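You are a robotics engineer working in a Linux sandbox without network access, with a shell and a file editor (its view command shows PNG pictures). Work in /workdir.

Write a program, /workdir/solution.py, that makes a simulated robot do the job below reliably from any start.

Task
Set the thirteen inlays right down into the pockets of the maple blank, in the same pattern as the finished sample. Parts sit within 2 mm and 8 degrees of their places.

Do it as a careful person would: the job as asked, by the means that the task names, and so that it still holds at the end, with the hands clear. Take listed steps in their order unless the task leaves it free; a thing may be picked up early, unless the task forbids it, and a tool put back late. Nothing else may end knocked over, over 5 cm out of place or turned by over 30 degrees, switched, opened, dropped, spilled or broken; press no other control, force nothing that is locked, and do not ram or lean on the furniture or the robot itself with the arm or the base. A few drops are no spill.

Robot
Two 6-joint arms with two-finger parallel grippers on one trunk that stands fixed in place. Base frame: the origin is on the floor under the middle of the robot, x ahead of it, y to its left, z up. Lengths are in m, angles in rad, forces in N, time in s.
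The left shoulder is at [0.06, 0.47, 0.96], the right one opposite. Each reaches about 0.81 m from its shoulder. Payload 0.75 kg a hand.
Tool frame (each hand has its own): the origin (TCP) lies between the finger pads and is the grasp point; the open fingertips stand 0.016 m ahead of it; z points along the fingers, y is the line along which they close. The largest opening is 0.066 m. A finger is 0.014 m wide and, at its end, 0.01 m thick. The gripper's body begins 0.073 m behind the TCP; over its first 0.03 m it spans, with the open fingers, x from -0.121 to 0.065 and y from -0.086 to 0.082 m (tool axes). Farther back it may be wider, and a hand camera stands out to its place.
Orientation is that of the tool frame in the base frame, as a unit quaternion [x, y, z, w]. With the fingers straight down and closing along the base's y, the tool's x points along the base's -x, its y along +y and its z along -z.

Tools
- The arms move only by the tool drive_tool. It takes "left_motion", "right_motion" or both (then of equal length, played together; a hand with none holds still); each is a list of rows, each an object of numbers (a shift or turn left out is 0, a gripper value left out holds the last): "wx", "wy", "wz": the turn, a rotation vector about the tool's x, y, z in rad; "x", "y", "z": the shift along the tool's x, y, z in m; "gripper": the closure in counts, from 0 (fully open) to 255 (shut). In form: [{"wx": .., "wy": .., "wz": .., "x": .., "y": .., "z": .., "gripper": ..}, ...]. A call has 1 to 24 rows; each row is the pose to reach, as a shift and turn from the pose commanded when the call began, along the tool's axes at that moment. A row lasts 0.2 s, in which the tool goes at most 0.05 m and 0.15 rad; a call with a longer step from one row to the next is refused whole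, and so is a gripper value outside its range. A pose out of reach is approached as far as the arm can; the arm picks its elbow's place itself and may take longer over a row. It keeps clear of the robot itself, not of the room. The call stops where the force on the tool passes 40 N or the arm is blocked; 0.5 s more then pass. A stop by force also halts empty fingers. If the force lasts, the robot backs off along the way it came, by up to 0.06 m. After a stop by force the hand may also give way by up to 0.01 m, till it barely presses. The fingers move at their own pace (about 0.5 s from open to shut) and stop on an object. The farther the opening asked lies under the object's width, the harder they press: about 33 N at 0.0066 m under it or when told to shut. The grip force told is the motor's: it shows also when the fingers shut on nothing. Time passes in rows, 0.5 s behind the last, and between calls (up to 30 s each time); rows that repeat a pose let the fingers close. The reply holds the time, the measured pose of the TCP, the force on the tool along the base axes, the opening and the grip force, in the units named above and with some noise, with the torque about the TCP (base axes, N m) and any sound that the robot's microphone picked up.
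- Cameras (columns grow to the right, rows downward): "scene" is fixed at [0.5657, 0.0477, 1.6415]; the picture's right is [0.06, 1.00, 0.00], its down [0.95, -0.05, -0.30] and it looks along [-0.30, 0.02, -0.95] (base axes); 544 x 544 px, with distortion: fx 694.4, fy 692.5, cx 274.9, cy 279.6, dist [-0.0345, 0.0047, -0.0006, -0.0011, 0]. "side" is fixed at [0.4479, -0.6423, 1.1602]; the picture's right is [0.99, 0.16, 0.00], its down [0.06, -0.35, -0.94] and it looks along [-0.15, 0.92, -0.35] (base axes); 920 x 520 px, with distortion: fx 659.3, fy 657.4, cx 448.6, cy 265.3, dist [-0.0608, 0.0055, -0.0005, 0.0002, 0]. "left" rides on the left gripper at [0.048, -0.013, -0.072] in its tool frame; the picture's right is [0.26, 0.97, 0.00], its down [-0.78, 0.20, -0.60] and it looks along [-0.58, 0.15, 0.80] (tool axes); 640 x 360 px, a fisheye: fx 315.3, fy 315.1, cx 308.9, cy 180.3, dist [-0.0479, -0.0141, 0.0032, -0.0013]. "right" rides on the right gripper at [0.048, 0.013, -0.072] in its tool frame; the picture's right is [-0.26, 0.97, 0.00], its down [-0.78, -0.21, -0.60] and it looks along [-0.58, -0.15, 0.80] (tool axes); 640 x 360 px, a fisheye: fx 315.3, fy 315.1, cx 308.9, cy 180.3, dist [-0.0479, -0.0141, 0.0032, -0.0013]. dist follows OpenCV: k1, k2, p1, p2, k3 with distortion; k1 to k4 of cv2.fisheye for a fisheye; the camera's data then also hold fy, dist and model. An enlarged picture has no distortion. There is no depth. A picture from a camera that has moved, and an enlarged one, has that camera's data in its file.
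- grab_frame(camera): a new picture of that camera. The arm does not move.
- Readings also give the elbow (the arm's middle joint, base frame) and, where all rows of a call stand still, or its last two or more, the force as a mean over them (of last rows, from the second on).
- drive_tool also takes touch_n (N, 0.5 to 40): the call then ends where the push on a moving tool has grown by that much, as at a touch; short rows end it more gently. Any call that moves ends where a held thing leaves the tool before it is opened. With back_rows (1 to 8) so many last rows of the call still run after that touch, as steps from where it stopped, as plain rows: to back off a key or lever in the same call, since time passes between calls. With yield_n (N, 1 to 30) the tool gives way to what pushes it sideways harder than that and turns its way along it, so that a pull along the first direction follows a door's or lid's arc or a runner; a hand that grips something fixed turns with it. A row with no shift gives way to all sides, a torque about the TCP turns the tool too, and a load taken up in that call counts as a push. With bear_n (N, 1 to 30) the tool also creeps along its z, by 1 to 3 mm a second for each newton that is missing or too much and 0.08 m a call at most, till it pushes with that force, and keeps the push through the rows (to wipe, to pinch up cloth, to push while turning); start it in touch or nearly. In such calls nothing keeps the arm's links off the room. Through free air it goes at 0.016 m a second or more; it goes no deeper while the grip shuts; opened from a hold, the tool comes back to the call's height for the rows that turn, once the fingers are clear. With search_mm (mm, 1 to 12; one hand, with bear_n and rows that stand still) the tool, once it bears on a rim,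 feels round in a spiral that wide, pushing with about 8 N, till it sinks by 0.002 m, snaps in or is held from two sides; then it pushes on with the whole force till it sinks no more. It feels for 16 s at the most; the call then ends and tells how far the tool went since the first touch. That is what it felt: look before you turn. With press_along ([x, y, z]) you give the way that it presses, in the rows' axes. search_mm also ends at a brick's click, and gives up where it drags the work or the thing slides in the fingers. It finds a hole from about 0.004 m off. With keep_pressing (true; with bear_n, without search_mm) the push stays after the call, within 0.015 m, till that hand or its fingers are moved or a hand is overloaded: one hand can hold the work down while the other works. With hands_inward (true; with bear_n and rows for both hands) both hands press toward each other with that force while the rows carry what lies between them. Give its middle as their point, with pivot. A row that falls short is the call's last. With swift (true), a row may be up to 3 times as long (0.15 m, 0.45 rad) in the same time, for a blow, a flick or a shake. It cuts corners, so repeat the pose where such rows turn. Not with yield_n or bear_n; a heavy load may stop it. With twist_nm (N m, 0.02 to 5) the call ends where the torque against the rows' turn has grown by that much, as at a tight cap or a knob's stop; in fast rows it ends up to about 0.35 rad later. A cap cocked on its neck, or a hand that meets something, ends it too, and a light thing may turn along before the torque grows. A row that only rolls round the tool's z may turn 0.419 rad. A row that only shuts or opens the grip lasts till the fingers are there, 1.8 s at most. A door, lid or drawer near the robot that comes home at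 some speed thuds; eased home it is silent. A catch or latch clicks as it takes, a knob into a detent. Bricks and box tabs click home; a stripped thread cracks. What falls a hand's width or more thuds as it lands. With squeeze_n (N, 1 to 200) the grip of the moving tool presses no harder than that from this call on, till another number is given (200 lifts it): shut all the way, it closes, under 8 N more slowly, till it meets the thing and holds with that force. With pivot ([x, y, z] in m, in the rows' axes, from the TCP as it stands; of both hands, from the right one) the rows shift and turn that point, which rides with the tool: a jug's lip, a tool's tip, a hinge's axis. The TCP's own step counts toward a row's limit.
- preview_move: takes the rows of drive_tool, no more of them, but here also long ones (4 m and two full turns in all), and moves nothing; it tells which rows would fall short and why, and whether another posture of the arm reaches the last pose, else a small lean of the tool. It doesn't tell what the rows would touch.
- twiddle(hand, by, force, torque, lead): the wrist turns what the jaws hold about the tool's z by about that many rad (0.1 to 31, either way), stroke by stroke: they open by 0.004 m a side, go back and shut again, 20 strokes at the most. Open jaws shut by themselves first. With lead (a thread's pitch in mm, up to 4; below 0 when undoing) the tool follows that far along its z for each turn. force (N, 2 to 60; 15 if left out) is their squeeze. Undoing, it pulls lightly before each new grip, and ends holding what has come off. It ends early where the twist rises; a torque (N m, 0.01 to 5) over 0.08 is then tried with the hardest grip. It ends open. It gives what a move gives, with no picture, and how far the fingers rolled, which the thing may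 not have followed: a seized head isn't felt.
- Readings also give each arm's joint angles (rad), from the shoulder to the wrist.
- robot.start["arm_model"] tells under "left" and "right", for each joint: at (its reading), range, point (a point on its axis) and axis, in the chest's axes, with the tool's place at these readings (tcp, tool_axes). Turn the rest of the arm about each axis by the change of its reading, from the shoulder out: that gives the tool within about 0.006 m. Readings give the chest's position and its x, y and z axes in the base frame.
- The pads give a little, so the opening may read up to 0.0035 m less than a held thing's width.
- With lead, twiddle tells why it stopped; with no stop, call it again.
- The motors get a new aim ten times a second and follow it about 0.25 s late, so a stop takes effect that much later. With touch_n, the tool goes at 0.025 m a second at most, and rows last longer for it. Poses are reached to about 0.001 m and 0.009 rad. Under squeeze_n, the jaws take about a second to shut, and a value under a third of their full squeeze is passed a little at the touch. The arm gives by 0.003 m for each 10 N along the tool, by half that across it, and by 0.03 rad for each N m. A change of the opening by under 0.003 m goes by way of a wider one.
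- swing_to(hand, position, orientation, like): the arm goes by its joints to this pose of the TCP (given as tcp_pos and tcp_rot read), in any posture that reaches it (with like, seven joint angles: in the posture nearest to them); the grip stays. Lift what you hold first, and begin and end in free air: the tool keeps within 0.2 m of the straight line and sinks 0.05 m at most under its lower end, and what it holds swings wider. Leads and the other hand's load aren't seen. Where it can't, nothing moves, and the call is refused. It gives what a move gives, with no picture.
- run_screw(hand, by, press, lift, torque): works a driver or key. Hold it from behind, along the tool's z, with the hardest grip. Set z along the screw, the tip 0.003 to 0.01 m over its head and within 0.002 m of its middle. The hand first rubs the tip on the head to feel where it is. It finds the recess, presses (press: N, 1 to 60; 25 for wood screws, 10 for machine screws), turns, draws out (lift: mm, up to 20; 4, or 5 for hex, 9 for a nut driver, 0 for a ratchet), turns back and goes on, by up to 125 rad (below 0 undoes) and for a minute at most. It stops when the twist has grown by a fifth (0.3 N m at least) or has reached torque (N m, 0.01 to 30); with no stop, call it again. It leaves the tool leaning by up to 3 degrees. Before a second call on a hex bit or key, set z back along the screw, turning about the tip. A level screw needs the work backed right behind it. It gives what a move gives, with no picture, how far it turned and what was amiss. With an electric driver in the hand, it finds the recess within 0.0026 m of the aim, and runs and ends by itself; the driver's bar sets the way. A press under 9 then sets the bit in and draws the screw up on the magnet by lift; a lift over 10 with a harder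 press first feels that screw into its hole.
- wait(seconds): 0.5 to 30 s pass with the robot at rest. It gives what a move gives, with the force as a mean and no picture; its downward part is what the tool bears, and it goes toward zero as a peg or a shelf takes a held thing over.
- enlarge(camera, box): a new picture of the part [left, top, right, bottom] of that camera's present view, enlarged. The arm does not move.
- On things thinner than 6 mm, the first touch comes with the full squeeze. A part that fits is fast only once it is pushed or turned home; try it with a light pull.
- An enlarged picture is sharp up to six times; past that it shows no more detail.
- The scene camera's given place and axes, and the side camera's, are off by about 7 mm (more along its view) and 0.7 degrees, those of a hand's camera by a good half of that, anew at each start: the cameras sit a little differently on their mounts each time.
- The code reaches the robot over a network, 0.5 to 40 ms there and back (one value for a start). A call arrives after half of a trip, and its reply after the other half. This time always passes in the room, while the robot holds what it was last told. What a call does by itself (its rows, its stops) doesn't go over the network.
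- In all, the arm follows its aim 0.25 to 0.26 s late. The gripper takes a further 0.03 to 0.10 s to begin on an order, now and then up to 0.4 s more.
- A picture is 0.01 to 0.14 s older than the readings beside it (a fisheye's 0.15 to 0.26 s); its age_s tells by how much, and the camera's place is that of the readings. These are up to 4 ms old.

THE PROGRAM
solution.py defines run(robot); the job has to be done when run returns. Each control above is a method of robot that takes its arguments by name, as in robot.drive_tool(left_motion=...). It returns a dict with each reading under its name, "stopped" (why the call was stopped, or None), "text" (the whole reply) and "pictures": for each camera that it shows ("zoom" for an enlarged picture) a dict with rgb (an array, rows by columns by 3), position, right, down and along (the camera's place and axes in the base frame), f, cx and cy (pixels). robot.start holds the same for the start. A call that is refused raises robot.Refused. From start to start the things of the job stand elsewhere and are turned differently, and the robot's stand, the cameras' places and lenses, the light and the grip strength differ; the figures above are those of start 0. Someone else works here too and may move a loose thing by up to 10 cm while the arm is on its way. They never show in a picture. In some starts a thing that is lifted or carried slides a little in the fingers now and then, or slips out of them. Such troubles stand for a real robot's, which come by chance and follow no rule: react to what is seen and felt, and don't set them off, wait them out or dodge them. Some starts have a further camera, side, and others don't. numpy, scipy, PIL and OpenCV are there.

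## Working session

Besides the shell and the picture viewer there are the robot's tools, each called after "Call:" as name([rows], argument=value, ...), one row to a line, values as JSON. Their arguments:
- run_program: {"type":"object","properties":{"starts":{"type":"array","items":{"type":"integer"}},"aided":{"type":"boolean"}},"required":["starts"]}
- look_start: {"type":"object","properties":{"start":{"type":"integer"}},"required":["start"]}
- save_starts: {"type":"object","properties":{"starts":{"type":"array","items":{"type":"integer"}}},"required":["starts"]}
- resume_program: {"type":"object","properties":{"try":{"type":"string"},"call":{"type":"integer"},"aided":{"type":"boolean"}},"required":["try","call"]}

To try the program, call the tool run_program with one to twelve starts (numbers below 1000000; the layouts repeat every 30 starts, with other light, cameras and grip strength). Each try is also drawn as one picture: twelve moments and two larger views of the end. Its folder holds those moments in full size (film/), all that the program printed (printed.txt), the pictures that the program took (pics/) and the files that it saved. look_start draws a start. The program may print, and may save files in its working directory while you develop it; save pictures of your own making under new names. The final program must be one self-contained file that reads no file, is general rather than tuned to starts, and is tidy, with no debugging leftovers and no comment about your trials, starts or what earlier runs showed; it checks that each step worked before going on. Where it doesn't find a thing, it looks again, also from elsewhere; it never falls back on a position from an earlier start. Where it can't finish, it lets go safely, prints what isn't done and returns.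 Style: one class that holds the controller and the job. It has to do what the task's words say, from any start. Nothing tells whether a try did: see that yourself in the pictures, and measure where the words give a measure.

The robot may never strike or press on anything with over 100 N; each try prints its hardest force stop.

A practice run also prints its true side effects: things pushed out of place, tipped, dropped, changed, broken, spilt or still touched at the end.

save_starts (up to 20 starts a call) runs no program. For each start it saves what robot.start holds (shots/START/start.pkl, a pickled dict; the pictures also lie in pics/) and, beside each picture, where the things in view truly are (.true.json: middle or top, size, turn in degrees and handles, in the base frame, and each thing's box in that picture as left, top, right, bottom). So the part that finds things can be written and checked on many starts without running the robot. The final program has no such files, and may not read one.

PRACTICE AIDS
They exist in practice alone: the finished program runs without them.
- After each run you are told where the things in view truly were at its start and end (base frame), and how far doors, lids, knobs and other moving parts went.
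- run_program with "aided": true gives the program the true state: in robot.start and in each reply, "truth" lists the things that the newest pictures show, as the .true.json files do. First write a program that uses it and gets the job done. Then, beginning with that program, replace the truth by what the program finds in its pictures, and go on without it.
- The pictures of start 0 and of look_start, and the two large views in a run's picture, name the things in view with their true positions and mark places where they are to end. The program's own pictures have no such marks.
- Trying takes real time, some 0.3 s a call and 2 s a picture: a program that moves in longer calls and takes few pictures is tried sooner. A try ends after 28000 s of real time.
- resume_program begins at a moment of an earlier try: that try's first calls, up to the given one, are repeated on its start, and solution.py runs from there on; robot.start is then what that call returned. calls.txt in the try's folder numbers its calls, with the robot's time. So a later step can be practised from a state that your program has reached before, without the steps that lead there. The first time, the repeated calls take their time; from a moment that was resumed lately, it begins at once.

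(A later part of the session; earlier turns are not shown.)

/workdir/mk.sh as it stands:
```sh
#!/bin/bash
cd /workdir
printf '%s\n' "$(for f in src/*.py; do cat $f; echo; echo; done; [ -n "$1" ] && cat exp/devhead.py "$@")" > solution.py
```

Call:
run_program(starts=[270,271,272,273,274,275,276,277,278,279,280,281])

```text
start 270: the program ran to its end; ended at 883 s after 413 calls; force stops 0; side effects: none; picture: runs/026_start270/film.png
truly, at the start (base frame, m): red arrow inlay middle [0.491, 0.116, 0.753], turned -89.0 degrees; black dot inlay middle [0.428, 0.087, 0.753], turned 86.0 degrees; teal bar inlay middle [0.497, -0.043, 0.752], turned 112.0 degrees; purple diamond inlay middle [0.428, -0.069, 0.753], turned 100.0 degrees; black bar inlay middle [0.373, 0.195, 0.746], turned 6.0 degrees; red dot inlay middle [0.473, 0.061, 0.753], turned 91.0 degrees; teal lozenge inlay middle [0.366, 0.012, 0.746], turned -81.0 degrees; red dot inlay middle [0.473, -0.095, 0.753], turned 82.0 degrees; black bar inlay middle [0.379, -0.107, 0.746], turned 77.0 degrees; purple diamond inlay middle [0.391, 0.119, 0.746], turned -174.0 degrees; teal bar inlay middle [0.473, 0.009, 0.753], turned -10.0 degrees; black dot inlay middle [0.415, -0.027, 0.753], turned 159.0 degrees; red arrow inlay middle [0.505, 0.219, 0.747], turned 112.0 degrees; orange tip clamp middle [0.51, 0.319, 0.773], turned -90.0 degrees; green cue tip middle [0.412, 0.319, 0.761], turned -90.0 degrees; white ferrule middle [0.46, 0.319, 0.759], turned -90.0 degrees
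truly, at the end (base frame, m): red arrow inlay middle [0.553, -0.105, 0.789], turned -90.0 degrees; black dot inlay middle [0.553, 0.148, 0.789], turned 101.0 degrees; teal bar inlay middle [0.553, -0.061, 0.789], turned 90.0 degrees; purple diamond inlay middle [0.553, -0.036, 0.789], turned 90.0 degrees; black bar inlay middle [0.553, 0.081, 0.789], turned -91.0 degrees; red dot inlay middle [0.553, 0.064, 0.789], turned -3.0 degrees; teal lozenge inlay middle [0.553, 0.035, 0.789], turned -91.0 degrees; red dot inlay middle [0.553, 0.005, 0.789], turned 61.0 degrees; black bar inlay middle [0.553, -0.011, 0.789], turned 90.0 degrees; purple diamond inlay middle [0.553, 0.106, 0.789], turned 90.0 degrees; teal bar inlay middle [0.553, 0.131, 0.789], turned 90.0 degrees; black dot inlay middle [0.553, -0.079, 0.789], turned 122.0 degrees; red arrow inlay middle [0.553, 0.174, 0.789], turned 90.0 degrees; black cue tip middle [0.412, 0.427, 0.761], turned -90.0 degrees; blue cue tip middle [0.412, 0.373, 0.761], turned -90.0 degrees; brown cue tip middle [0.412, 0.481, 0.761], turned -90.0 degrees
All thirteen inlays are set.

start 271: the program ran to its end; ended at 855 s after 401 calls; force stops 0; side effects: none; picture: runs/026_start271/film.png
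truly, at the start (base frame, m): red arrow inlay middle [0.473, 0.113, 0.753], turned -101.0 degrees; black dot inlay middle [0.428, 0.087, 0.753], turned 86.0 degrees; teal bar inlay middle [0.477, -0.066, 0.753], turned -95.0 degrees; purple diamond inlay middle [0.428, -0.069, 0.753], turned 100.0 degrees; black bar inlay middle [0.381, 0.236, 0.746], turned 95.0 degrees; red dot inlay middle [0.473, 0.061, 0.753], turned 91.0 degrees; teal lozenge inlay middle [0.381, 0.008, 0.746], turned 118.0 degrees; red dot inlay middle [0.49, -0.141, 0.753], turned -156.0 degrees; black bar inlay middle [0.392, -0.106, 0.746], turned 171.0 degrees; purple diamond inlay middle [0.428, 0.139, 0.753], turned 96.0 degrees; teal bar inlay middle [0.473, 0.009, 0.753], turned -10.0 degrees; black dot inlay middle [0.428, -0.017, 0.753], turned 87.0 degrees; red arrow inlay middle [0.467, 0.206, 0.753], turned -162.0 degrees; felt-topped inlay board middle [0.451, 0.035, 0.743], turned -90.0 degrees; orange tip clamp middle [0.51, 0.319, 0.773], turned -90.0 degrees; orange tip clamp middle [0.51, 0.373, 0.773], turned -90.0 degrees
truly, at the end (base frame, m): red arrow inlay middle [0.553, -0.105, 0.789], turned -90.0 degrees; black dot inlay middle [0.553, 0.148, 0.789], turned 12.0 degrees; teal bar inlay middle [0.553, -0.061, 0.789], turned -90.0 degrees; purple diamond inlay middle [0.553, -0.037, 0.789], turned 90.0 degrees; black bar inlay middle [0.553, 0.081, 0.789], turned -91.0 degrees; red dot inlay middle [0.553, 0.064, 0.789], turned -7.0 degrees; teal lozenge inlay middle [0.553, 0.035, 0.789], turned 89.0 degrees; red dot inlay middle [0.553, 0.006, 0.789], turned -39.0 degrees; black bar inlay middle [0.553, -0.012, 0.789], turned 90.0 degrees; purple diamond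 inlay middle [0.553, 0.106, 0.789], turned 90.0 degrees; teal bar inlay middle [0.553, 0.131, 0.789], turned 90.0 degrees; black dot inlay middle [0.553, -0.079, 0.789], turned 56.0 degrees; red arrow inlay middle [0.553, 0.174, 0.789], turned 90.0 degrees; blue cue tip middle [0.412, 0.373, 0.761], turned -90.0 degrees; black cue tip middle [0.412, 0.427, 0.761], turned -90.0 degrees; green cue tip middle [0.412, 0.319, 0.761], turned -90.0 degrees
All thirteen inlays are set.

start 272: the program ran to its end; ended at 995 s after 455 calls; force stops 0; side effects: none; picture: runs/026_start272/film.png
truly, at the start (base frame, m): red arrow inlay middle [0.499, 0.054, 0.751], turned -6.0 degrees; black dot inlay middle [0.428, 0.037, 0.753], turned 86.0 degrees; teal bar inlay middle [0.473, -0.093, 0.753], turned 3.0 degrees; purple diamond inlay middle [0.428, -0.119, 0.753], turned 100.0 degrees; black bar inlay middle [0.367, 0.131, 0.746], turned 153.0 degrees; red dot inlay middle [0.502, 0.087, 0.746], turned -2.0 degrees; teal lozenge inlay middle [0.405, -0.021, 0.752], turned -53.0 degrees; red dot inlay middle [0.503, -0.164, 0.746], turned -26.0 degrees; black bar inlay middle [0.377, -0.095, 0.746], turned -162.0 degrees; purple diamond inlay middle [0.363, 0.085, 0.746], turned 60.0 degrees; teal bar inlay middle [0.473, -0.041, 0.753], turned -10.0 degrees; black dot inlay middle [0.428, -0.067, 0.753], turned 87.0 degrees; red arrow inlay middle [0.473, 0.152, 0.753], turned -30.0 degrees; felt-topped inlay board middle [0.451, -0.015, 0.743], turned -90.0 degrees; pocketed maple blank middle [0.553, -0.015, 0.764], turned -90.0 degrees; green cue tip middle [0.412, 0.269, 0.761], turned -90.0 degrees
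truly, at the end (base frame, m): red arrow inlay middle [0.553, -0.155, 0.789], turned -90.0 degrees; black dot inlay middle [0.554, 0.098, 0.789], turned 149.0 degrees; teal bar inlay middle [0.553, -0.112, 0.789], turned -90.0 degrees; purple diamond inlay middle [0.553, -0.087, 0.789], turned 89.0 degrees; black bar inlay middle [0.554, 0.031, 0.789], turned 89.0 degrees; red dot inlay middle [0.554, 0.013, 0.789], turned -107.0 degrees; teal lozenge inlay middle [0.554, -0.016, 0.789], turned 90.0 degrees; red dot inlay middle [0.553, -0.045, 0.789], turned 92.0 degrees; black bar inlay middle [0.553, -0.062, 0.789], turned 90.0 degrees; purple diamond inlay middle [0.554, 0.056, 0.789], turned 90.0 degrees; teal bar inlay middle [0.554, 0.081, 0.789], turned 89.0 degrees; black dot inlay middle [0.553, -0.129, 0.789], turned 40.0 degrees; red arrow inlay middle [0.554, 0.124, 0.789], turned 90.0 degrees; black cue tip middle [0.412, 0.377, 0.761], turned -90.0 degrees; brown cue tip middle [0.412, 0.431, 0.761], turned -90.0 degrees; blue cue tip middle [0.412, 0.323, 0.761], turned -90.0 degrees
All thirteen inlays are set.

start 273: the program ran to its end; ended at 941 s after 425 calls; force stops 0; side effects: none; picture: runs/026_start273/film.png
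truly, at the start (base frame, m): red arrow inlay middle [0.533, 0.115, 0.753], turned -102.0 degrees; black dot inlay middle [0.448, 0.035, 0.746], turned 171.0 degrees; teal bar inlay middle [0.531, -0.041, 0.753], turned 2.0 degrees; purple diamond inlay middle [0.485, -0.066, 0.753], turned 99.0 degrees; black bar inlay middle [0.489, 0.194, 0.753], turned -7.0 degrees; red dot inlay middle [0.517, 0.076, 0.753], turned -131.0 degrees; teal lozenge inlay middle [0.487, 0.038, 0.753], turned -83.0 degrees; red dot inlay middle [0.509, -0.112, 0.753], turned 122.0 degrees; black bar inlay middle [0.437, -0.067, 0.746], turned -70.0 degrees; purple diamond inlay middle [0.488, 0.142, 0.753], turned 95.0 degrees; teal bar inlay middle [0.531, 0.011, 0.753], turned -11.0 degrees; black dot inlay middle [0.476, -0.019, 0.753], turned -50.0 degrees; red arrow inlay middle [0.549, 0.166, 0.753], turned -112.0 degrees; green cue tip middle [0.462, 0.319, 0.761], turned -90.0 degrees; white ferrule middle [0.51, 0.319, 0.759], turned -90.0 degrees; blue cue tip middle [0.462, 0.373, 0.761], turned -90.0 degrees
truly, at the end (base frame, m): red arrow inlay middle [0.602, -0.105, 0.789], turned -90.0 degrees; black dot inlay middle [0.603, 0.148, 0.789], turned 106.0 degrees; teal bar inlay middle [0.602, -0.062, 0.789], turned -90.0 degrees; purple diamond inlay middle [0.602, -0.037, 0.789], turned 90.0 degrees; black bar inlay middle [0.603, 0.081, 0.789], turned -90.0 degrees; red dot inlay middle [0.603, 0.064, 0.789], turned -120.0 degrees; teal lozenge inlay middle [0.602, 0.034, 0.789], turned -91.0 degrees; red dot inlay middle [0.602, 0.006, 0.789], turned 75.0 degrees; black bar inlay middle [0.602, -0.012, 0.789], turned -91.0 degrees; purple diamond inlay middle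 [0.603, 0.106, 0.789], turned 91.0 degrees; teal bar inlay middle [0.603, 0.131, 0.789], turned -90.0 degrees; black dot inlay middle [0.602, -0.079, 0.789], turned -76.0 degrees; red arrow inlay middle [0.603, 0.175, 0.789], turned 90.0 degrees; blue cue tip middle [0.462, 0.373, 0.761], turned -90.0 degrees; green cue tip middle [0.462, 0.319, 0.761], turned -90.0 degrees; white ferrule middle [0.51, 0.373, 0.759], turned -90.0 degrees
All thirteen inlays are set.

start 274: the program ran to its end; ended at 972 s after 421 calls; force stops 0; side effects: none; picture: runs/026_start274/film.png
truly, at the start (base frame, m): red arrow inlay middle [0.434, 0.118, 0.753], turned -48.0 degrees; black dot inlay middle [0.388, 0.097, 0.753], turned 104.0 degrees; teal bar inlay middle [0.423, -0.043, 0.753], turned 3.0 degrees; purple diamond inlay middle [0.378, -0.069, 0.753], turned 100.0 degrees; black bar inlay middle [0.385, 0.206, 0.753], turned -79.0 degrees; red dot inlay middle [0.554, 0.03, 0.746], turned 146.0 degrees; teal lozenge inlay middle [0.35, 0.034, 0.75], turned -38.0 degrees; red dot inlay middle [0.427, -0.117, 0.753], turned 11.0 degrees; black bar inlay middle [0.331, -0.071, 0.746], turned 105.0 degrees; purple diamond inlay middle [0.378, 0.139, 0.753], turned 96.0 degrees; teal bar inlay middle [0.423, 0.009, 0.753], turned -10.0 degrees; black dot inlay middle [0.365, -0.028, 0.753], turned 70.0 degrees; red arrow inlay middle [0.459, 0.204, 0.747], turned 87.0 degrees; orange tip clamp middle [0.46, 0.319, 0.773], turned -90.0 degrees; felt-topped inlay board middle [0.401, 0.035, 0.743], turned -90.0 degrees; orange tip clamp middle [0.46, 0.373, 0.773], turned -90.0 degrees
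truly, at the end (base frame, m): red arrow inlay middle [0.502, -0.105, 0.789], turned -90.0 degrees; black dot inlay middle [0.503, 0.148, 0.789], turned 40.0 degrees; teal bar inlay middle [0.502, -0.062, 0.789], turned -90.0 degrees; purple diamond inlay middle [0.502, -0.037, 0.789], turned 90.0 degrees; black bar inlay middle [0.503, 0.081, 0.789], turned -91.0 degrees; red dot inlay middle [0.503, 0.064, 0.789], turned 74.0 degrees; teal lozenge inlay middle [0.503, 0.035, 0.789], turned 90.0 degrees; red dot inlay middle [0.503, 0.006, 0.789], turned 155.0 degrees; black bar inlay middle [0.502, -0.012, 0.789], turned -90.0 degrees; purple diamond inlay middle [0.503, 0.106, 0.789], turned 90.0 degrees; teal bar inlay middle [0.503, 0.131, 0.789], turned -90.0 degrees; black dot inlay middle [0.502, -0.079, 0.789], turned 2.0 degrees; red arrow inlay middle [0.503, 0.174, 0.789], turned 90.0 degrees; blue cue tip middle [0.362, 0.373, 0.761], turned -90.0 degrees; black cue tip middle [0.362, 0.427, 0.761], turned -90.0 degrees; green cue tip middle [0.362, 0.319, 0.761], turned -90.0 degrees
Looking again: the black bar is not under the hand.
All thirteen inlays are set.

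start 275: the program ran to its end; ended at 1114 s after 533 calls; force stops 0; side effects: none; picture: runs/026_start275/film.png
truly, at the start (base frame, m): red arrow inlay middle [0.473, 0.013, 0.753], turned -101.0 degrees; black dot inlay middle [0.432, 0.011, 0.753], turned 42.0 degrees; teal bar inlay middle [0.499, -0.138, 0.751], turned 64.0 degrees; purple diamond inlay middle [0.428, -0.169, 0.753], turned 100.0 degrees; black bar inlay middle [0.422, 0.102, 0.753], turned 48.0 degrees; red dot inlay middle [0.61, -0.15, 0.746], turned 16.0 degrees; teal lozenge inlay middle [0.403, -0.079, 0.751], turned 33.0 degrees; red dot inlay middle [0.473, -0.195, 0.753], turned 82.0 degrees; black bar inlay middle [0.446, -0.253, 0.751], turned 159.0 degrees; purple diamond inlay middle [0.385, 0.014, 0.746], turned -68.0 degrees; teal bar inlay middle [0.473, -0.091, 0.753], turned -10.0 degrees; black dot inlay middle [0.428, -0.117, 0.753], turned 87.0 degrees; red arrow inlay middle [0.484, 0.121, 0.752], turned -68.0 degrees; green cue tip middle [0.412, 0.219, 0.761], turned -90.0 degrees; felt-topped inlay board middle [0.451, -0.065, 0.743], turned -90.0 degrees; blue cue tip middle [0.412, 0.273, 0.761], turned -90.0 degrees
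truly, at the end (base frame, m): 
Looking again: the teal bar does not sit in its pocket.
Looking again: the fingers did not close on the red dot as they should.
All thirteen inlays are set.

start 276: the program ran to its end; ended at 950 s after 420 calls; force stops 0; side effects: none; picture: runs/026_start276/film.png
truly, at the start (base frame, m): red arrow inlay middle [0.432, 0.117, 0.753], turned -99.0 degrees; black dot inlay middle [0.372, 0.094, 0.753], turned 168.0 degrees; teal bar inlay middle [0.437, -0.039, 0.753], turned 5.0 degrees; purple diamond inlay middle [0.366, -0.06, 0.748], turned 85.0 degrees; black bar inlay middle [0.338, 0.22, 0.746], turned -157.0 degrees; red dot inlay middle [0.434, 0.065, 0.753], turned 93.0 degrees; teal lozenge inlay middle [0.332, 0.043, 0.746], turned 45.0 degrees; red dot inlay middle [0.439, -0.091, 0.753], turned 84.0 degrees; black bar inlay middle [0.351, -0.161, 0.746], turned 23.0 degrees; purple diamond inlay middle [0.386, 0.142, 0.753], turned 98.0 degrees; teal bar inlay middle [0.435, 0.013, 0.753], turned -8.0 degrees; black dot inlay middle [0.391, -0.014, 0.753], turned 89.0 degrees; red arrow inlay middle [0.43, 0.169, 0.753], turned -84.0 degrees; felt-topped inlay board middle [0.413, 0.038, 0.743], turned -88.0 degrees; green cue tip middle [0.362, 0.319, 0.761], turned -90.0 degrees; pocketed maple blank middle [0.503, 0.035, 0.764], turned -90.0 degrees
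truly, at the end (base frame, m): red arrow inlay middle [0.502, -0.106, 0.789], turned -90.0 degrees; black dot inlay middle [0.503, 0.147, 0.789], turned 13.0 degrees; teal bar inlay middle [0.503, -0.062, 0.789], turned -90.0 degrees; purple diamond inlay middle [0.503, -0.038, 0.789], turned -90.0 degrees; black bar inlay middle [0.503, 0.08, 0.789], turned 90.0 degrees; red dot inlay middle [0.503, 0.063, 0.789], turned -48.0 degrees; teal lozenge inlay middle [0.503, 0.034, 0.789], turned 90.0 degrees; red dot inlay middle [0.503, 0.005, 0.789], turned -174.0 degrees; black bar inlay middle [0.503, -0.013, 0.789], turned 90.0 degrees; purple diamond inlay middle [0.503, 0.105, 0.789], turned 90.0 degrees; teal bar inlay middle [0.503, 0.13, 0.789], turned 89.0 degrees; black dot inlay middle [0.503, -0.08, 0.789], turned 135.0 degrees; red arrow inlay middle [0.503, 0.173, 0.789], turned 90.0 degrees; blue cue tip middle [0.362, 0.373, 0.761], turned -90.0 degrees; black cue tip middle [0.362, 0.427, 0.761], turned -90.0 degrees; green cue tip middle [0.362, 0.319, 0.761], turned -90.0 degrees
All thirteen inlays are set.

start 277: the program ran to its end; ended at 971 s after 458 calls; force stops 0; side effects: none; picture: runs/026_start277/film.png
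truly, at the start (base frame, m): red arrow inlay middle [0.523, 0.063, 0.753], turned -101.0 degrees; black dot inlay middle [0.492, 0.046, 0.753], turned 133.0 degrees; teal bar inlay middle [0.527, -0.112, 0.753], turned -134.0 degrees; purple diamond inlay middle [0.478, -0.119, 0.753], turned 100.0 degrees; black bar inlay middle [0.425, 0.175, 0.746], turned -95.0 degrees; red dot inlay middle [0.523, 0.011, 0.753], turned 91.0 degrees; teal lozenge inlay middle [0.421, -0.008, 0.746], turned -57.0 degrees; red dot inlay middle [0.523, -0.145, 0.753], turned 82.0 degrees; black bar inlay middle [0.437, -0.214, 0.746], turned -160.0 degrees; purple diamond inlay middle [0.418, 0.069, 0.746], turned -48.0 degrees; teal bar inlay middle [0.523, -0.041, 0.753], turned -10.0 degrees; black dot inlay middle [0.445, -0.069, 0.746], turned -86.0 degrees; red arrow inlay middle [0.523, 0.115, 0.753], turned -86.0 degrees; green cue tip middle [0.462, 0.269, 0.761], turned -90.0 degrees; felt-topped inlay board middle [0.501, -0.015, 0.743], turned -90.0 degrees; blue cue tip middle [0.462, 0.323, 0.761], turned -90.0 degrees
truly, at the end (base frame, m): red arrow inlay middle [0.6, -0.155, 0.789], turned -90.0 degrees; black dot inlay middle [0.602, 0.098, 0.789], turned 164.0 degrees; teal bar inlay middle [0.601, -0.112, 0.789], turned -90.0 degrees; purple diamond inlay middle [0.601, -0.087, 0.789], turned 90.0 degrees; black bar inlay middle [0.602, 0.031, 0.789], turned -90.0 degrees; red dot inlay middle [0.602, 0.013, 0.789], turned 112.0 degrees; teal lozenge inlay middle [0.601, -0.016, 0.789], turned -90.0 degrees; red dot inlay middle [0.601, -0.045, 0.789], turned 35.0 degrees; black bar inlay middle [0.601, -0.062, 0.789], turned 90.0 degrees; purple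 diamond inlay middle [0.602, 0.055, 0.789], turned -91.0 degrees; teal bar inlay middle [0.602, 0.08, 0.789], turned 89.0 degrees; black dot inlay middle [0.601, -0.129, 0.789], turned 58.0 degrees; red arrow inlay middle [0.602, 0.124, 0.789], turned 90.0 degrees; black cue tip middle [0.462, 0.377, 0.761], turned -90.0 degrees; brown cue tip middle [0.462, 0.431, 0.761], turned -90.0 degrees; blue cue tip middle [0.462, 0.323, 0.761], turned -90.0 degrees
All thirteen inlays are set.

start 278: the program ran to its end; ended at 1405 s after 645 calls; force stops 0; side effects: none; picture: runs/026_start278/film.png
truly, at the start (base frame, m): red arrow inlay middle [0.545, 0.031, 0.753], turned 10.0 degrees; black dot inlay middle [0.491, -0.04, 0.753], turned 87.0 degrees; teal bar inlay middle [0.539, -0.169, 0.753], turned 4.0 degrees; purple diamond inlay middle [0.489, -0.18, 0.753], turned 23.0 degrees; black bar inlay middle [0.416, 0.034, 0.746], turned 38.0 degrees; red dot inlay middle [0.536, -0.065, 0.753], turned 92.0 degrees; teal lozenge inlay middle [0.431, -0.032, 0.746], turned -82.0 degrees; red dot inlay middle [0.54, -0.221, 0.753], turned 83.0 degrees; black bar inlay middle [0.438, -0.241, 0.746], turned -76.0 degrees; purple diamond inlay middle [0.476, 0.13, 0.746], turned 100.0 degrees; teal bar inlay middle [0.538, -0.117, 0.753], turned -9.0 degrees; black dot inlay middle [0.493, -0.144, 0.753], turned 88.0 degrees; red arrow inlay middle [0.529, 0.105, 0.747], turned 139.0 degrees; green cue tip middle [0.462, 0.219, 0.761], turned -90.0 degrees; blue cue tip middle [0.462, 0.273, 0.761], turned -90.0 degrees; white ferrule middle [0.51, 0.219, 0.759], turned -90.0 degrees
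truly, at the end (base frame, m): red arrow inlay middle [0.603, -0.204, 0.789], turned -90.0 degrees; black dot inlay middle [0.605, 0.049, 0.789], turned 99.0 degrees; teal bar inlay middle [0.604, -0.161, 0.789], turned -90.0 degrees; purple diamond inlay middle [0.604, -0.136, 0.789], turned 90.0 degrees; black bar inlay middle [0.605, -0.018, 0.789], turned -91.0 degrees; red dot inlay middle [0.604, -0.035, 0.789], turned 79.0 degrees; teal lozenge inlay middle [0.604, -0.064, 0.789], turned -89.0 degrees; red dot inlay middle [0.604, -0.093, 0.789], turned 56.0 degrees; black bar inlay middle [0.604, -0.111, 0.789], turned 90.0 degrees; purple diamond inlay middle [0.604, 0.007, 0.789], turned -90.0 degrees; teal bar inlay middle [0.605, 0.032, 0.789], turned 90.0 degrees; black dot inlay middle [0.603, -0.178, 0.789], turned 33.0 degrees; red arrow inlay middle [0.605, 0.075, 0.789], turned 90.0 degrees; brown cue tip middle [0.462, 0.381, 0.761], turned -90.0 degrees; black cue tip middle [0.462, 0.327, 0.761], turned -90.0 degrees; blue cue tip middle [0.462, 0.273, 0.761], turned -90.0 degrees
Looking again: the teal bar is not where it was seen.
Looking again: the black bar does not go into its pocket.
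Looking again: the red dot does not sit in its pocket.
All thirteen inlays are set.

start 279: the program ran to its end; ended at 844 s after 385 calls; force stops 0; side effects: none; picture: runs/026_start279/film.png
truly, at the start (base frame, m): red arrow inlay middle [0.473, 0.063, 0.753], turned -101.0 degrees; black dot inlay middle [0.432, 0.054, 0.753], turned 24.0 degrees; teal bar inlay middle [0.465, -0.113, 0.753], turned -105.0 degrees; purple diamond inlay middle [0.372, -0.107, 0.746], turned -3.0 degrees; black bar inlay middle [0.379, 0.127, 0.746], turned 141.0 degrees; red dot inlay middle [0.451, 0.016, 0.753], turned -36.0 degrees; teal lozenge inlay middle [0.404, 0.004, 0.751], turned 122.0 degrees; red dot inlay middle [0.473, -0.145, 0.753], turned 82.0 degrees; black bar inlay middle [0.435, -0.192, 0.753], turned -78.0 degrees; purple diamond inlay middle [0.428, 0.089, 0.753], turned 96.0 degrees; teal bar inlay middle [0.473, -0.041, 0.753], turned -10.0 degrees; black dot inlay middle [0.38, -0.074, 0.746], turned -134.0 degrees; red arrow inlay middle [0.473, 0.115, 0.753], turned -86.0 degrees; green cue tip middle [0.412, 0.269, 0.761], turned -90.0 degrees; white ferrule middle [0.46, 0.269, 0.759], turned -90.0 degrees; blue cue tip middle [0.412, 0.323, 0.761], turned -90.0 degrees
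truly, at the end (base frame, m): red arrow inlay middle [0.553, -0.155, 0.789], turned -90.0 degrees; black dot inlay middle [0.553, 0.098, 0.789], turned -107.0 degrees; teal bar inlay middle [0.553, -0.111, 0.789], turned -90.0 degrees; purple diamond inlay middle [0.553, -0.087, 0.789], turned 89.0 degrees; black bar inlay middle [0.553, 0.031, 0.789], turned 90.0 degrees; red dot inlay middle [0.553, 0.014, 0.789], turned -118.0 degrees; teal lozenge inlay middle [0.553, -0.015, 0.789], turned -91.0 degrees; red dot inlay middle [0.553, -0.044, 0.789], turned 77.0 degrees; black bar inlay middle [0.553, -0.062, 0.789], turned 91.0 degrees; purple diamond inlay middle [0.553, 0.056, 0.789], turned 90.0 degrees; teal bar inlay middle [0.553, 0.081, 0.789], turned -90.0 degrees; black dot inlay middle [0.553, -0.129, 0.789], turned 3.0 degrees; red arrow inlay middle [0.553, 0.124, 0.789], turned 90.0 degrees; black cue tip middle [0.412, 0.377, 0.761], turned -90.0 degrees; brown cue tip middle [0.412, 0.431, 0.761], turned -90.0 degrees; blue cue tip middle [0.412, 0.323, 0.761], turned -90.0 degrees
All thirteen inlays are set.

start 280: the program ran to its end; ended at 973 s after 445 calls; force stops 0; side effects: none; picture: runs/026_start280/film.png
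truly, at the start (base frame, m): red arrow inlay middle [0.508, 0.103, 0.753], turned -101.0 degrees; black dot inlay middle [0.457, 0.09, 0.753], turned -103.0 degrees; teal bar inlay middle [0.507, -0.053, 0.753], turned 3.0 degrees; purple diamond inlay middle [0.462, -0.079, 0.753], turned 100.0 degrees; black bar inlay middle [0.49, 0.224, 0.746], turned -77.0 degrees; red dot inlay middle [0.508, 0.051, 0.753], turned 91.0 degrees; teal lozenge inlay middle [0.436, 0.028, 0.751], turned -54.0 degrees; red dot inlay middle [0.518, -0.125, 0.753], turned 85.0 degrees; black bar inlay middle [0.434, -0.133, 0.75], turned 91.0 degrees; purple diamond inlay middle [0.464, 0.129, 0.753], turned 96.0 degrees; teal bar inlay middle [0.508, -0.001, 0.753], turned -10.0 degrees; black dot inlay middle [0.462, -0.027, 0.753], turned 87.0 degrees; red arrow inlay middle [0.509, 0.155, 0.753], turned -86.0 degrees; felt-topped inlay board middle [0.486, 0.025, 0.743], turned -90.0 degrees; pocketed maple blank middle [0.603, 0.035, 0.764], turned -90.0 degrees; green cue tip middle [0.462, 0.319, 0.761], turned -90.0 degrees
truly, at the end (base frame, m): red arrow inlay middle [0.603, -0.105, 0.789], turned -89.0 degrees; black dot inlay middle [0.603, 0.148, 0.789], turned 124.0 degrees; teal bar inlay middle [0.603, -0.061, 0.789], turned -90.0 degrees; purple diamond inlay middle [0.603, -0.036, 0.789], turned 90.0 degrees; black bar inlay middle [0.603, 0.081, 0.789], turned -90.0 degrees; red dot inlay middle [0.603, 0.064, 0.789], turned 95.0 degrees; teal lozenge inlay middle [0.603, 0.035, 0.789], turned -90.0 degrees; red dot inlay middle [0.603, 0.006, 0.789], turned 117.0 degrees; black bar inlay middle [0.603, -0.012, 0.789], turned -90.0 degrees; purple diamond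 inlay middle [0.603, 0.106, 0.789], turned 91.0 degrees; teal bar inlay middle [0.603, 0.131, 0.789], turned -90.0 degrees; black dot inlay middle [0.603, -0.079, 0.789], turned 163.0 degrees; red arrow inlay middle [0.603, 0.175, 0.789], turned 90.0 degrees; black cue tip middle [0.462, 0.427, 0.761], turned -90.0 degrees; blue cue tip middle [0.462, 0.373, 0.761], turned -90.0 degrees; brown cue tip middle [0.462, 0.481, 0.761], turned -90.0 degrees
Looking again: the red dot is not where it was seen.
All thirteen inlays are set.

start 281: the program ran to its end; ended at 978 s after 437 calls; force stops 0; side effects: none; picture: runs/026_start281/film.png
truly, at the start (base frame, m): red arrow inlay middle [0.441, -0.044, 0.753], turned -8.0 degrees; black dot inlay middle [0.375, -0.074, 0.753], turned 81.0 degrees; teal bar inlay middle [0.424, -0.195, 0.753], turned 87.0 degrees; purple diamond inlay middle [0.361, -0.229, 0.753], turned 95.0 degrees; black bar inlay middle [0.385, 0.029, 0.753], turned -11.0 degrees; red dot inlay middle [0.429, -0.09, 0.753], turned -79.0 degrees; teal lozenge inlay middle [0.37, -0.126, 0.753], turned -87.0 degrees; red dot inlay middle [0.403, -0.26, 0.753], turned 77.0 degrees; black bar inlay middle [0.331, -0.299, 0.752], turned 91.0 degrees; purple diamond inlay middle [0.391, -0.038, 0.753], turned -34.0 degrees; teal bar inlay middle [0.413, -0.156, 0.753], turned -15.0 degrees; black dot inlay middle [0.38, -0.183, 0.753], turned -43.0 degrees; red arrow inlay middle [0.425, 0.057, 0.751], turned -151.0 degrees; green cue tip middle [0.362, 0.169, 0.761], turned -90.0 degrees; white ferrule middle [0.41, 0.169, 0.759], turned -90.0 degrees; orange tip clamp middle [0.46, 0.169, 0.773], turned -90.0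 degrees
truly, at the end (base frame, m): red arrow inlay middle [0.503, -0.256, 0.789], turned -90.0 degrees; black dot inlay middle [0.502, -0.002, 0.789], turned 46.0 degrees; teal bar inlay middle [0.503, -0.212, 0.789], turned 90.0 degrees; purple diamond inlay middle [0.503, -0.187, 0.789], turned -90.0 degrees; black bar inlay middle [0.502, -0.069, 0.789], turned -89.0 degrees; red dot inlay middle [0.502, -0.086, 0.789], turned 109.0 degrees; teal lozenge inlay middle [0.502, -0.116, 0.789], turned 90.0 degrees; red dot inlay middle [0.503, -0.145, 0.789], turned -23.0 degrees; black bar inlay middle [0.503, -0.162, 0.789], turned -90.0 degrees; purple diamond inlay middle [0.502, -0.044, 0.789], turned -89.0 degrees; teal bar inlay middle [0.502, -0.019, 0.789], turned 90.0 degrees; black dot inlay middle [0.503, -0.229, 0.789], turned 135.0 degrees; red arrow inlay middle [0.502, 0.024, 0.789], turned 90.0 degrees; brown cue tip middle [0.362, 0.331, 0.761], turned -90.0 degrees; black cue tip middle [0.362, 0.277, 0.761], turned -90.0 degrees; white ferrule middle [0.41, 0.331, 0.759], turned -90.0 degrees
All thirteen inlays are set.
```

View /workdir/runs/026_start275/film.png

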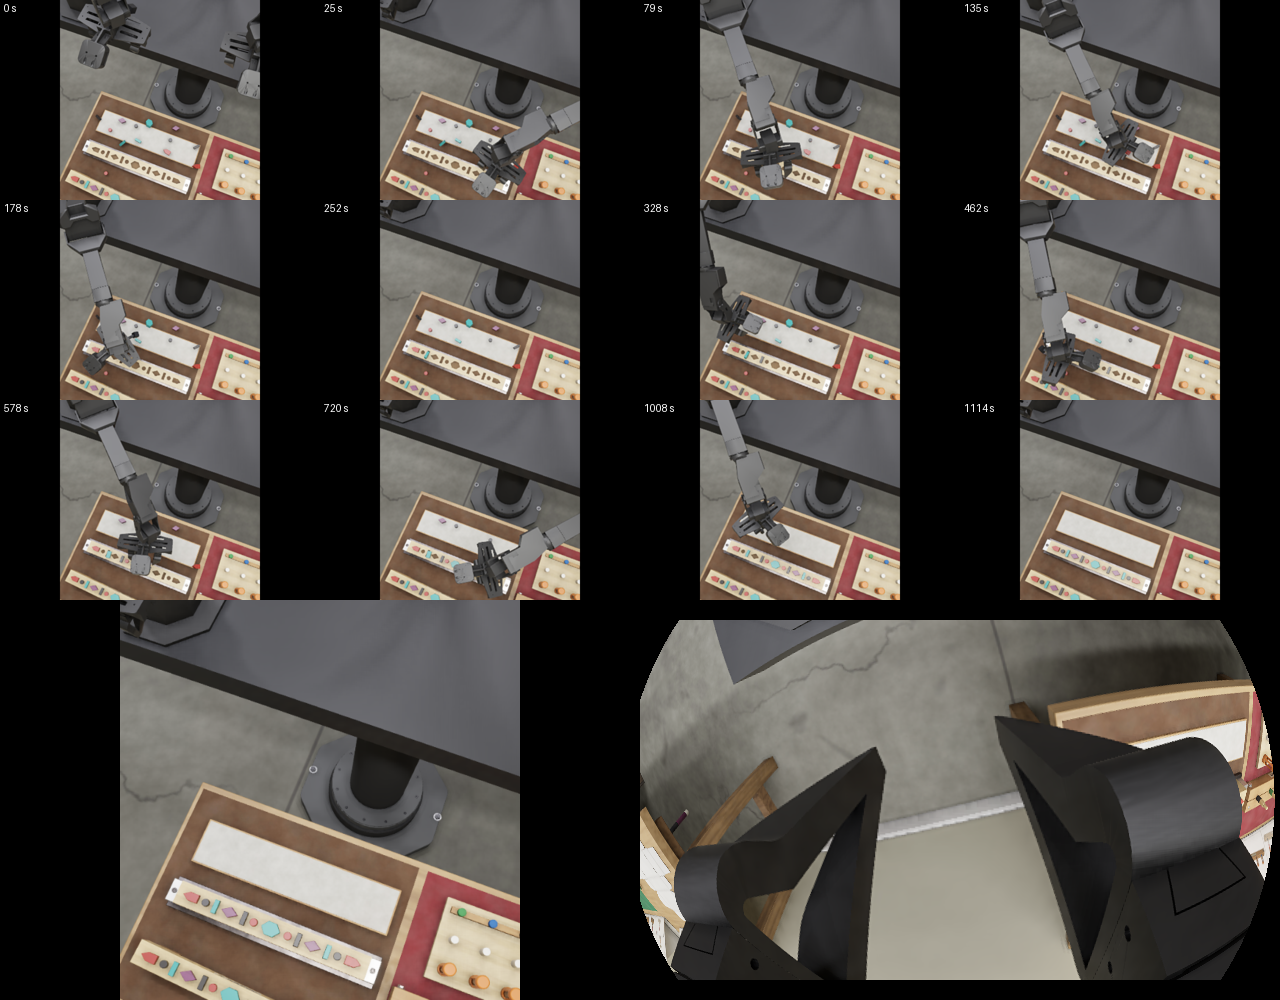

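```bash
cd /workdir; ls runs/026_start275 runs/026_start275/film; ls runs/026_start275/pics | tail -8; tail -12 runs/026_start275/calls.txt | cut -c1-200
```

```text
runs/026_start275:
calls.txt
film
film.png
pics
printed.txt
solution.py

runs/026_start275/film:
00_0s.png
01_25s.png
02_79s.png
03_135s.png
04_178s.png
05_252s.png
06_328s.png
07_462s.png
08_578s.png
09_720s.png
10_1008s.png
11_1114s.png
568_zoom.json
568_zoom.png
570_zoom.json
570_zoom.png
572_zoom.json
572_zoom.png
577_zoom.json
577_zoom.png
522 1093.4 s enlarge
523 1096.4 s drive_tool
524 1096.4 s enlarge
525 1098.3 s drive_tool
526 1100.4 s swing_to
527 1105.8 s drive_tool
528 1106.5 s drive_tool
529 1106.5 s enlarge
530 1108.9 s drive_tool
531 1110.7 s drive_tool
532 1111.8 s drive_tool
533 1113.7 s swing_to
```

```bash
cd /workdir && python3 - <<'EOF'
import cv2,glob,numpy as np
fs=sorted(glob.glob('runs/026_start275/pics/*_zoom.png'))[-5:]
ims=[cv2.resize(np.clip(255*(cv2.imread(f)/255.)**0.8,0,255).astype(np.uint8),(500,500)) for f in fs]
ims.append(np.zeros_like(ims[0]))
cv2.imwrite('/tmp/m.png',np.vstack([np.hstack(ims[:3]),np.hstack(ims[3:])])); print(fs)
EOF
```

```text
['runs/026_start275/pics/566_zoom.png', 'runs/026_start275/pics/568_zoom.png', 'runs/026_start275/pics/570_zoom.png', 'runs/026_start275/pics/572_zoom.png', 'runs/026_start275/pics/577_zoom.png']
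```

View /tmp/m.png

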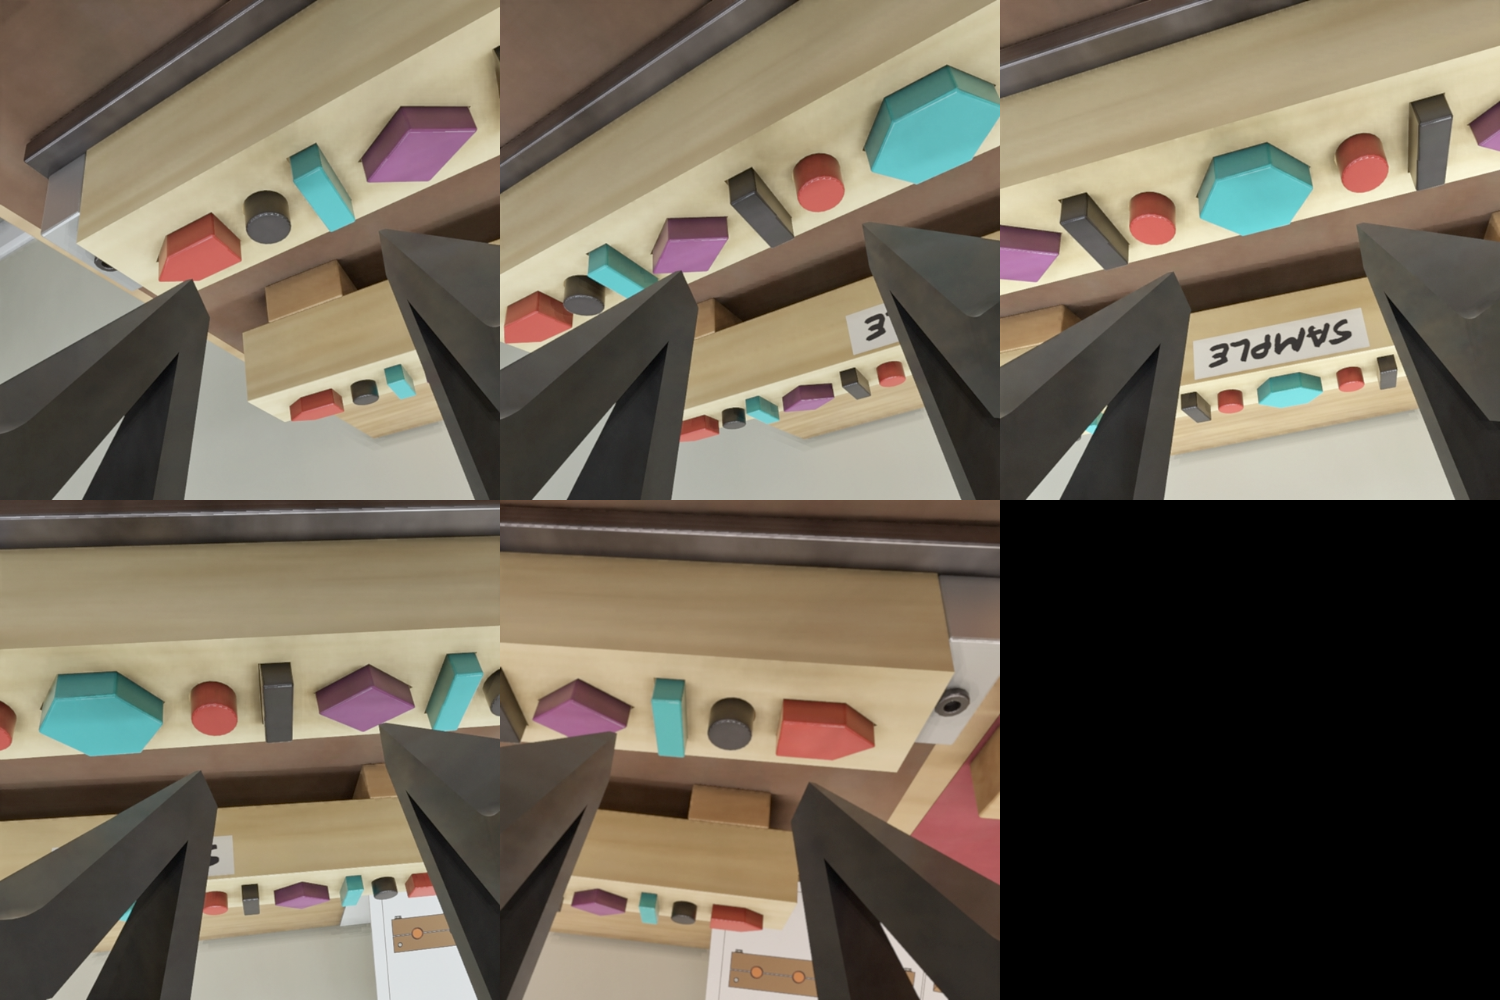

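```bash
cd /workdir && cp solution.py final_026.py && rm -rf src_026 && cp -r src src_026 && ./mk.sh exp/none.py
```

```text
(no output)
```

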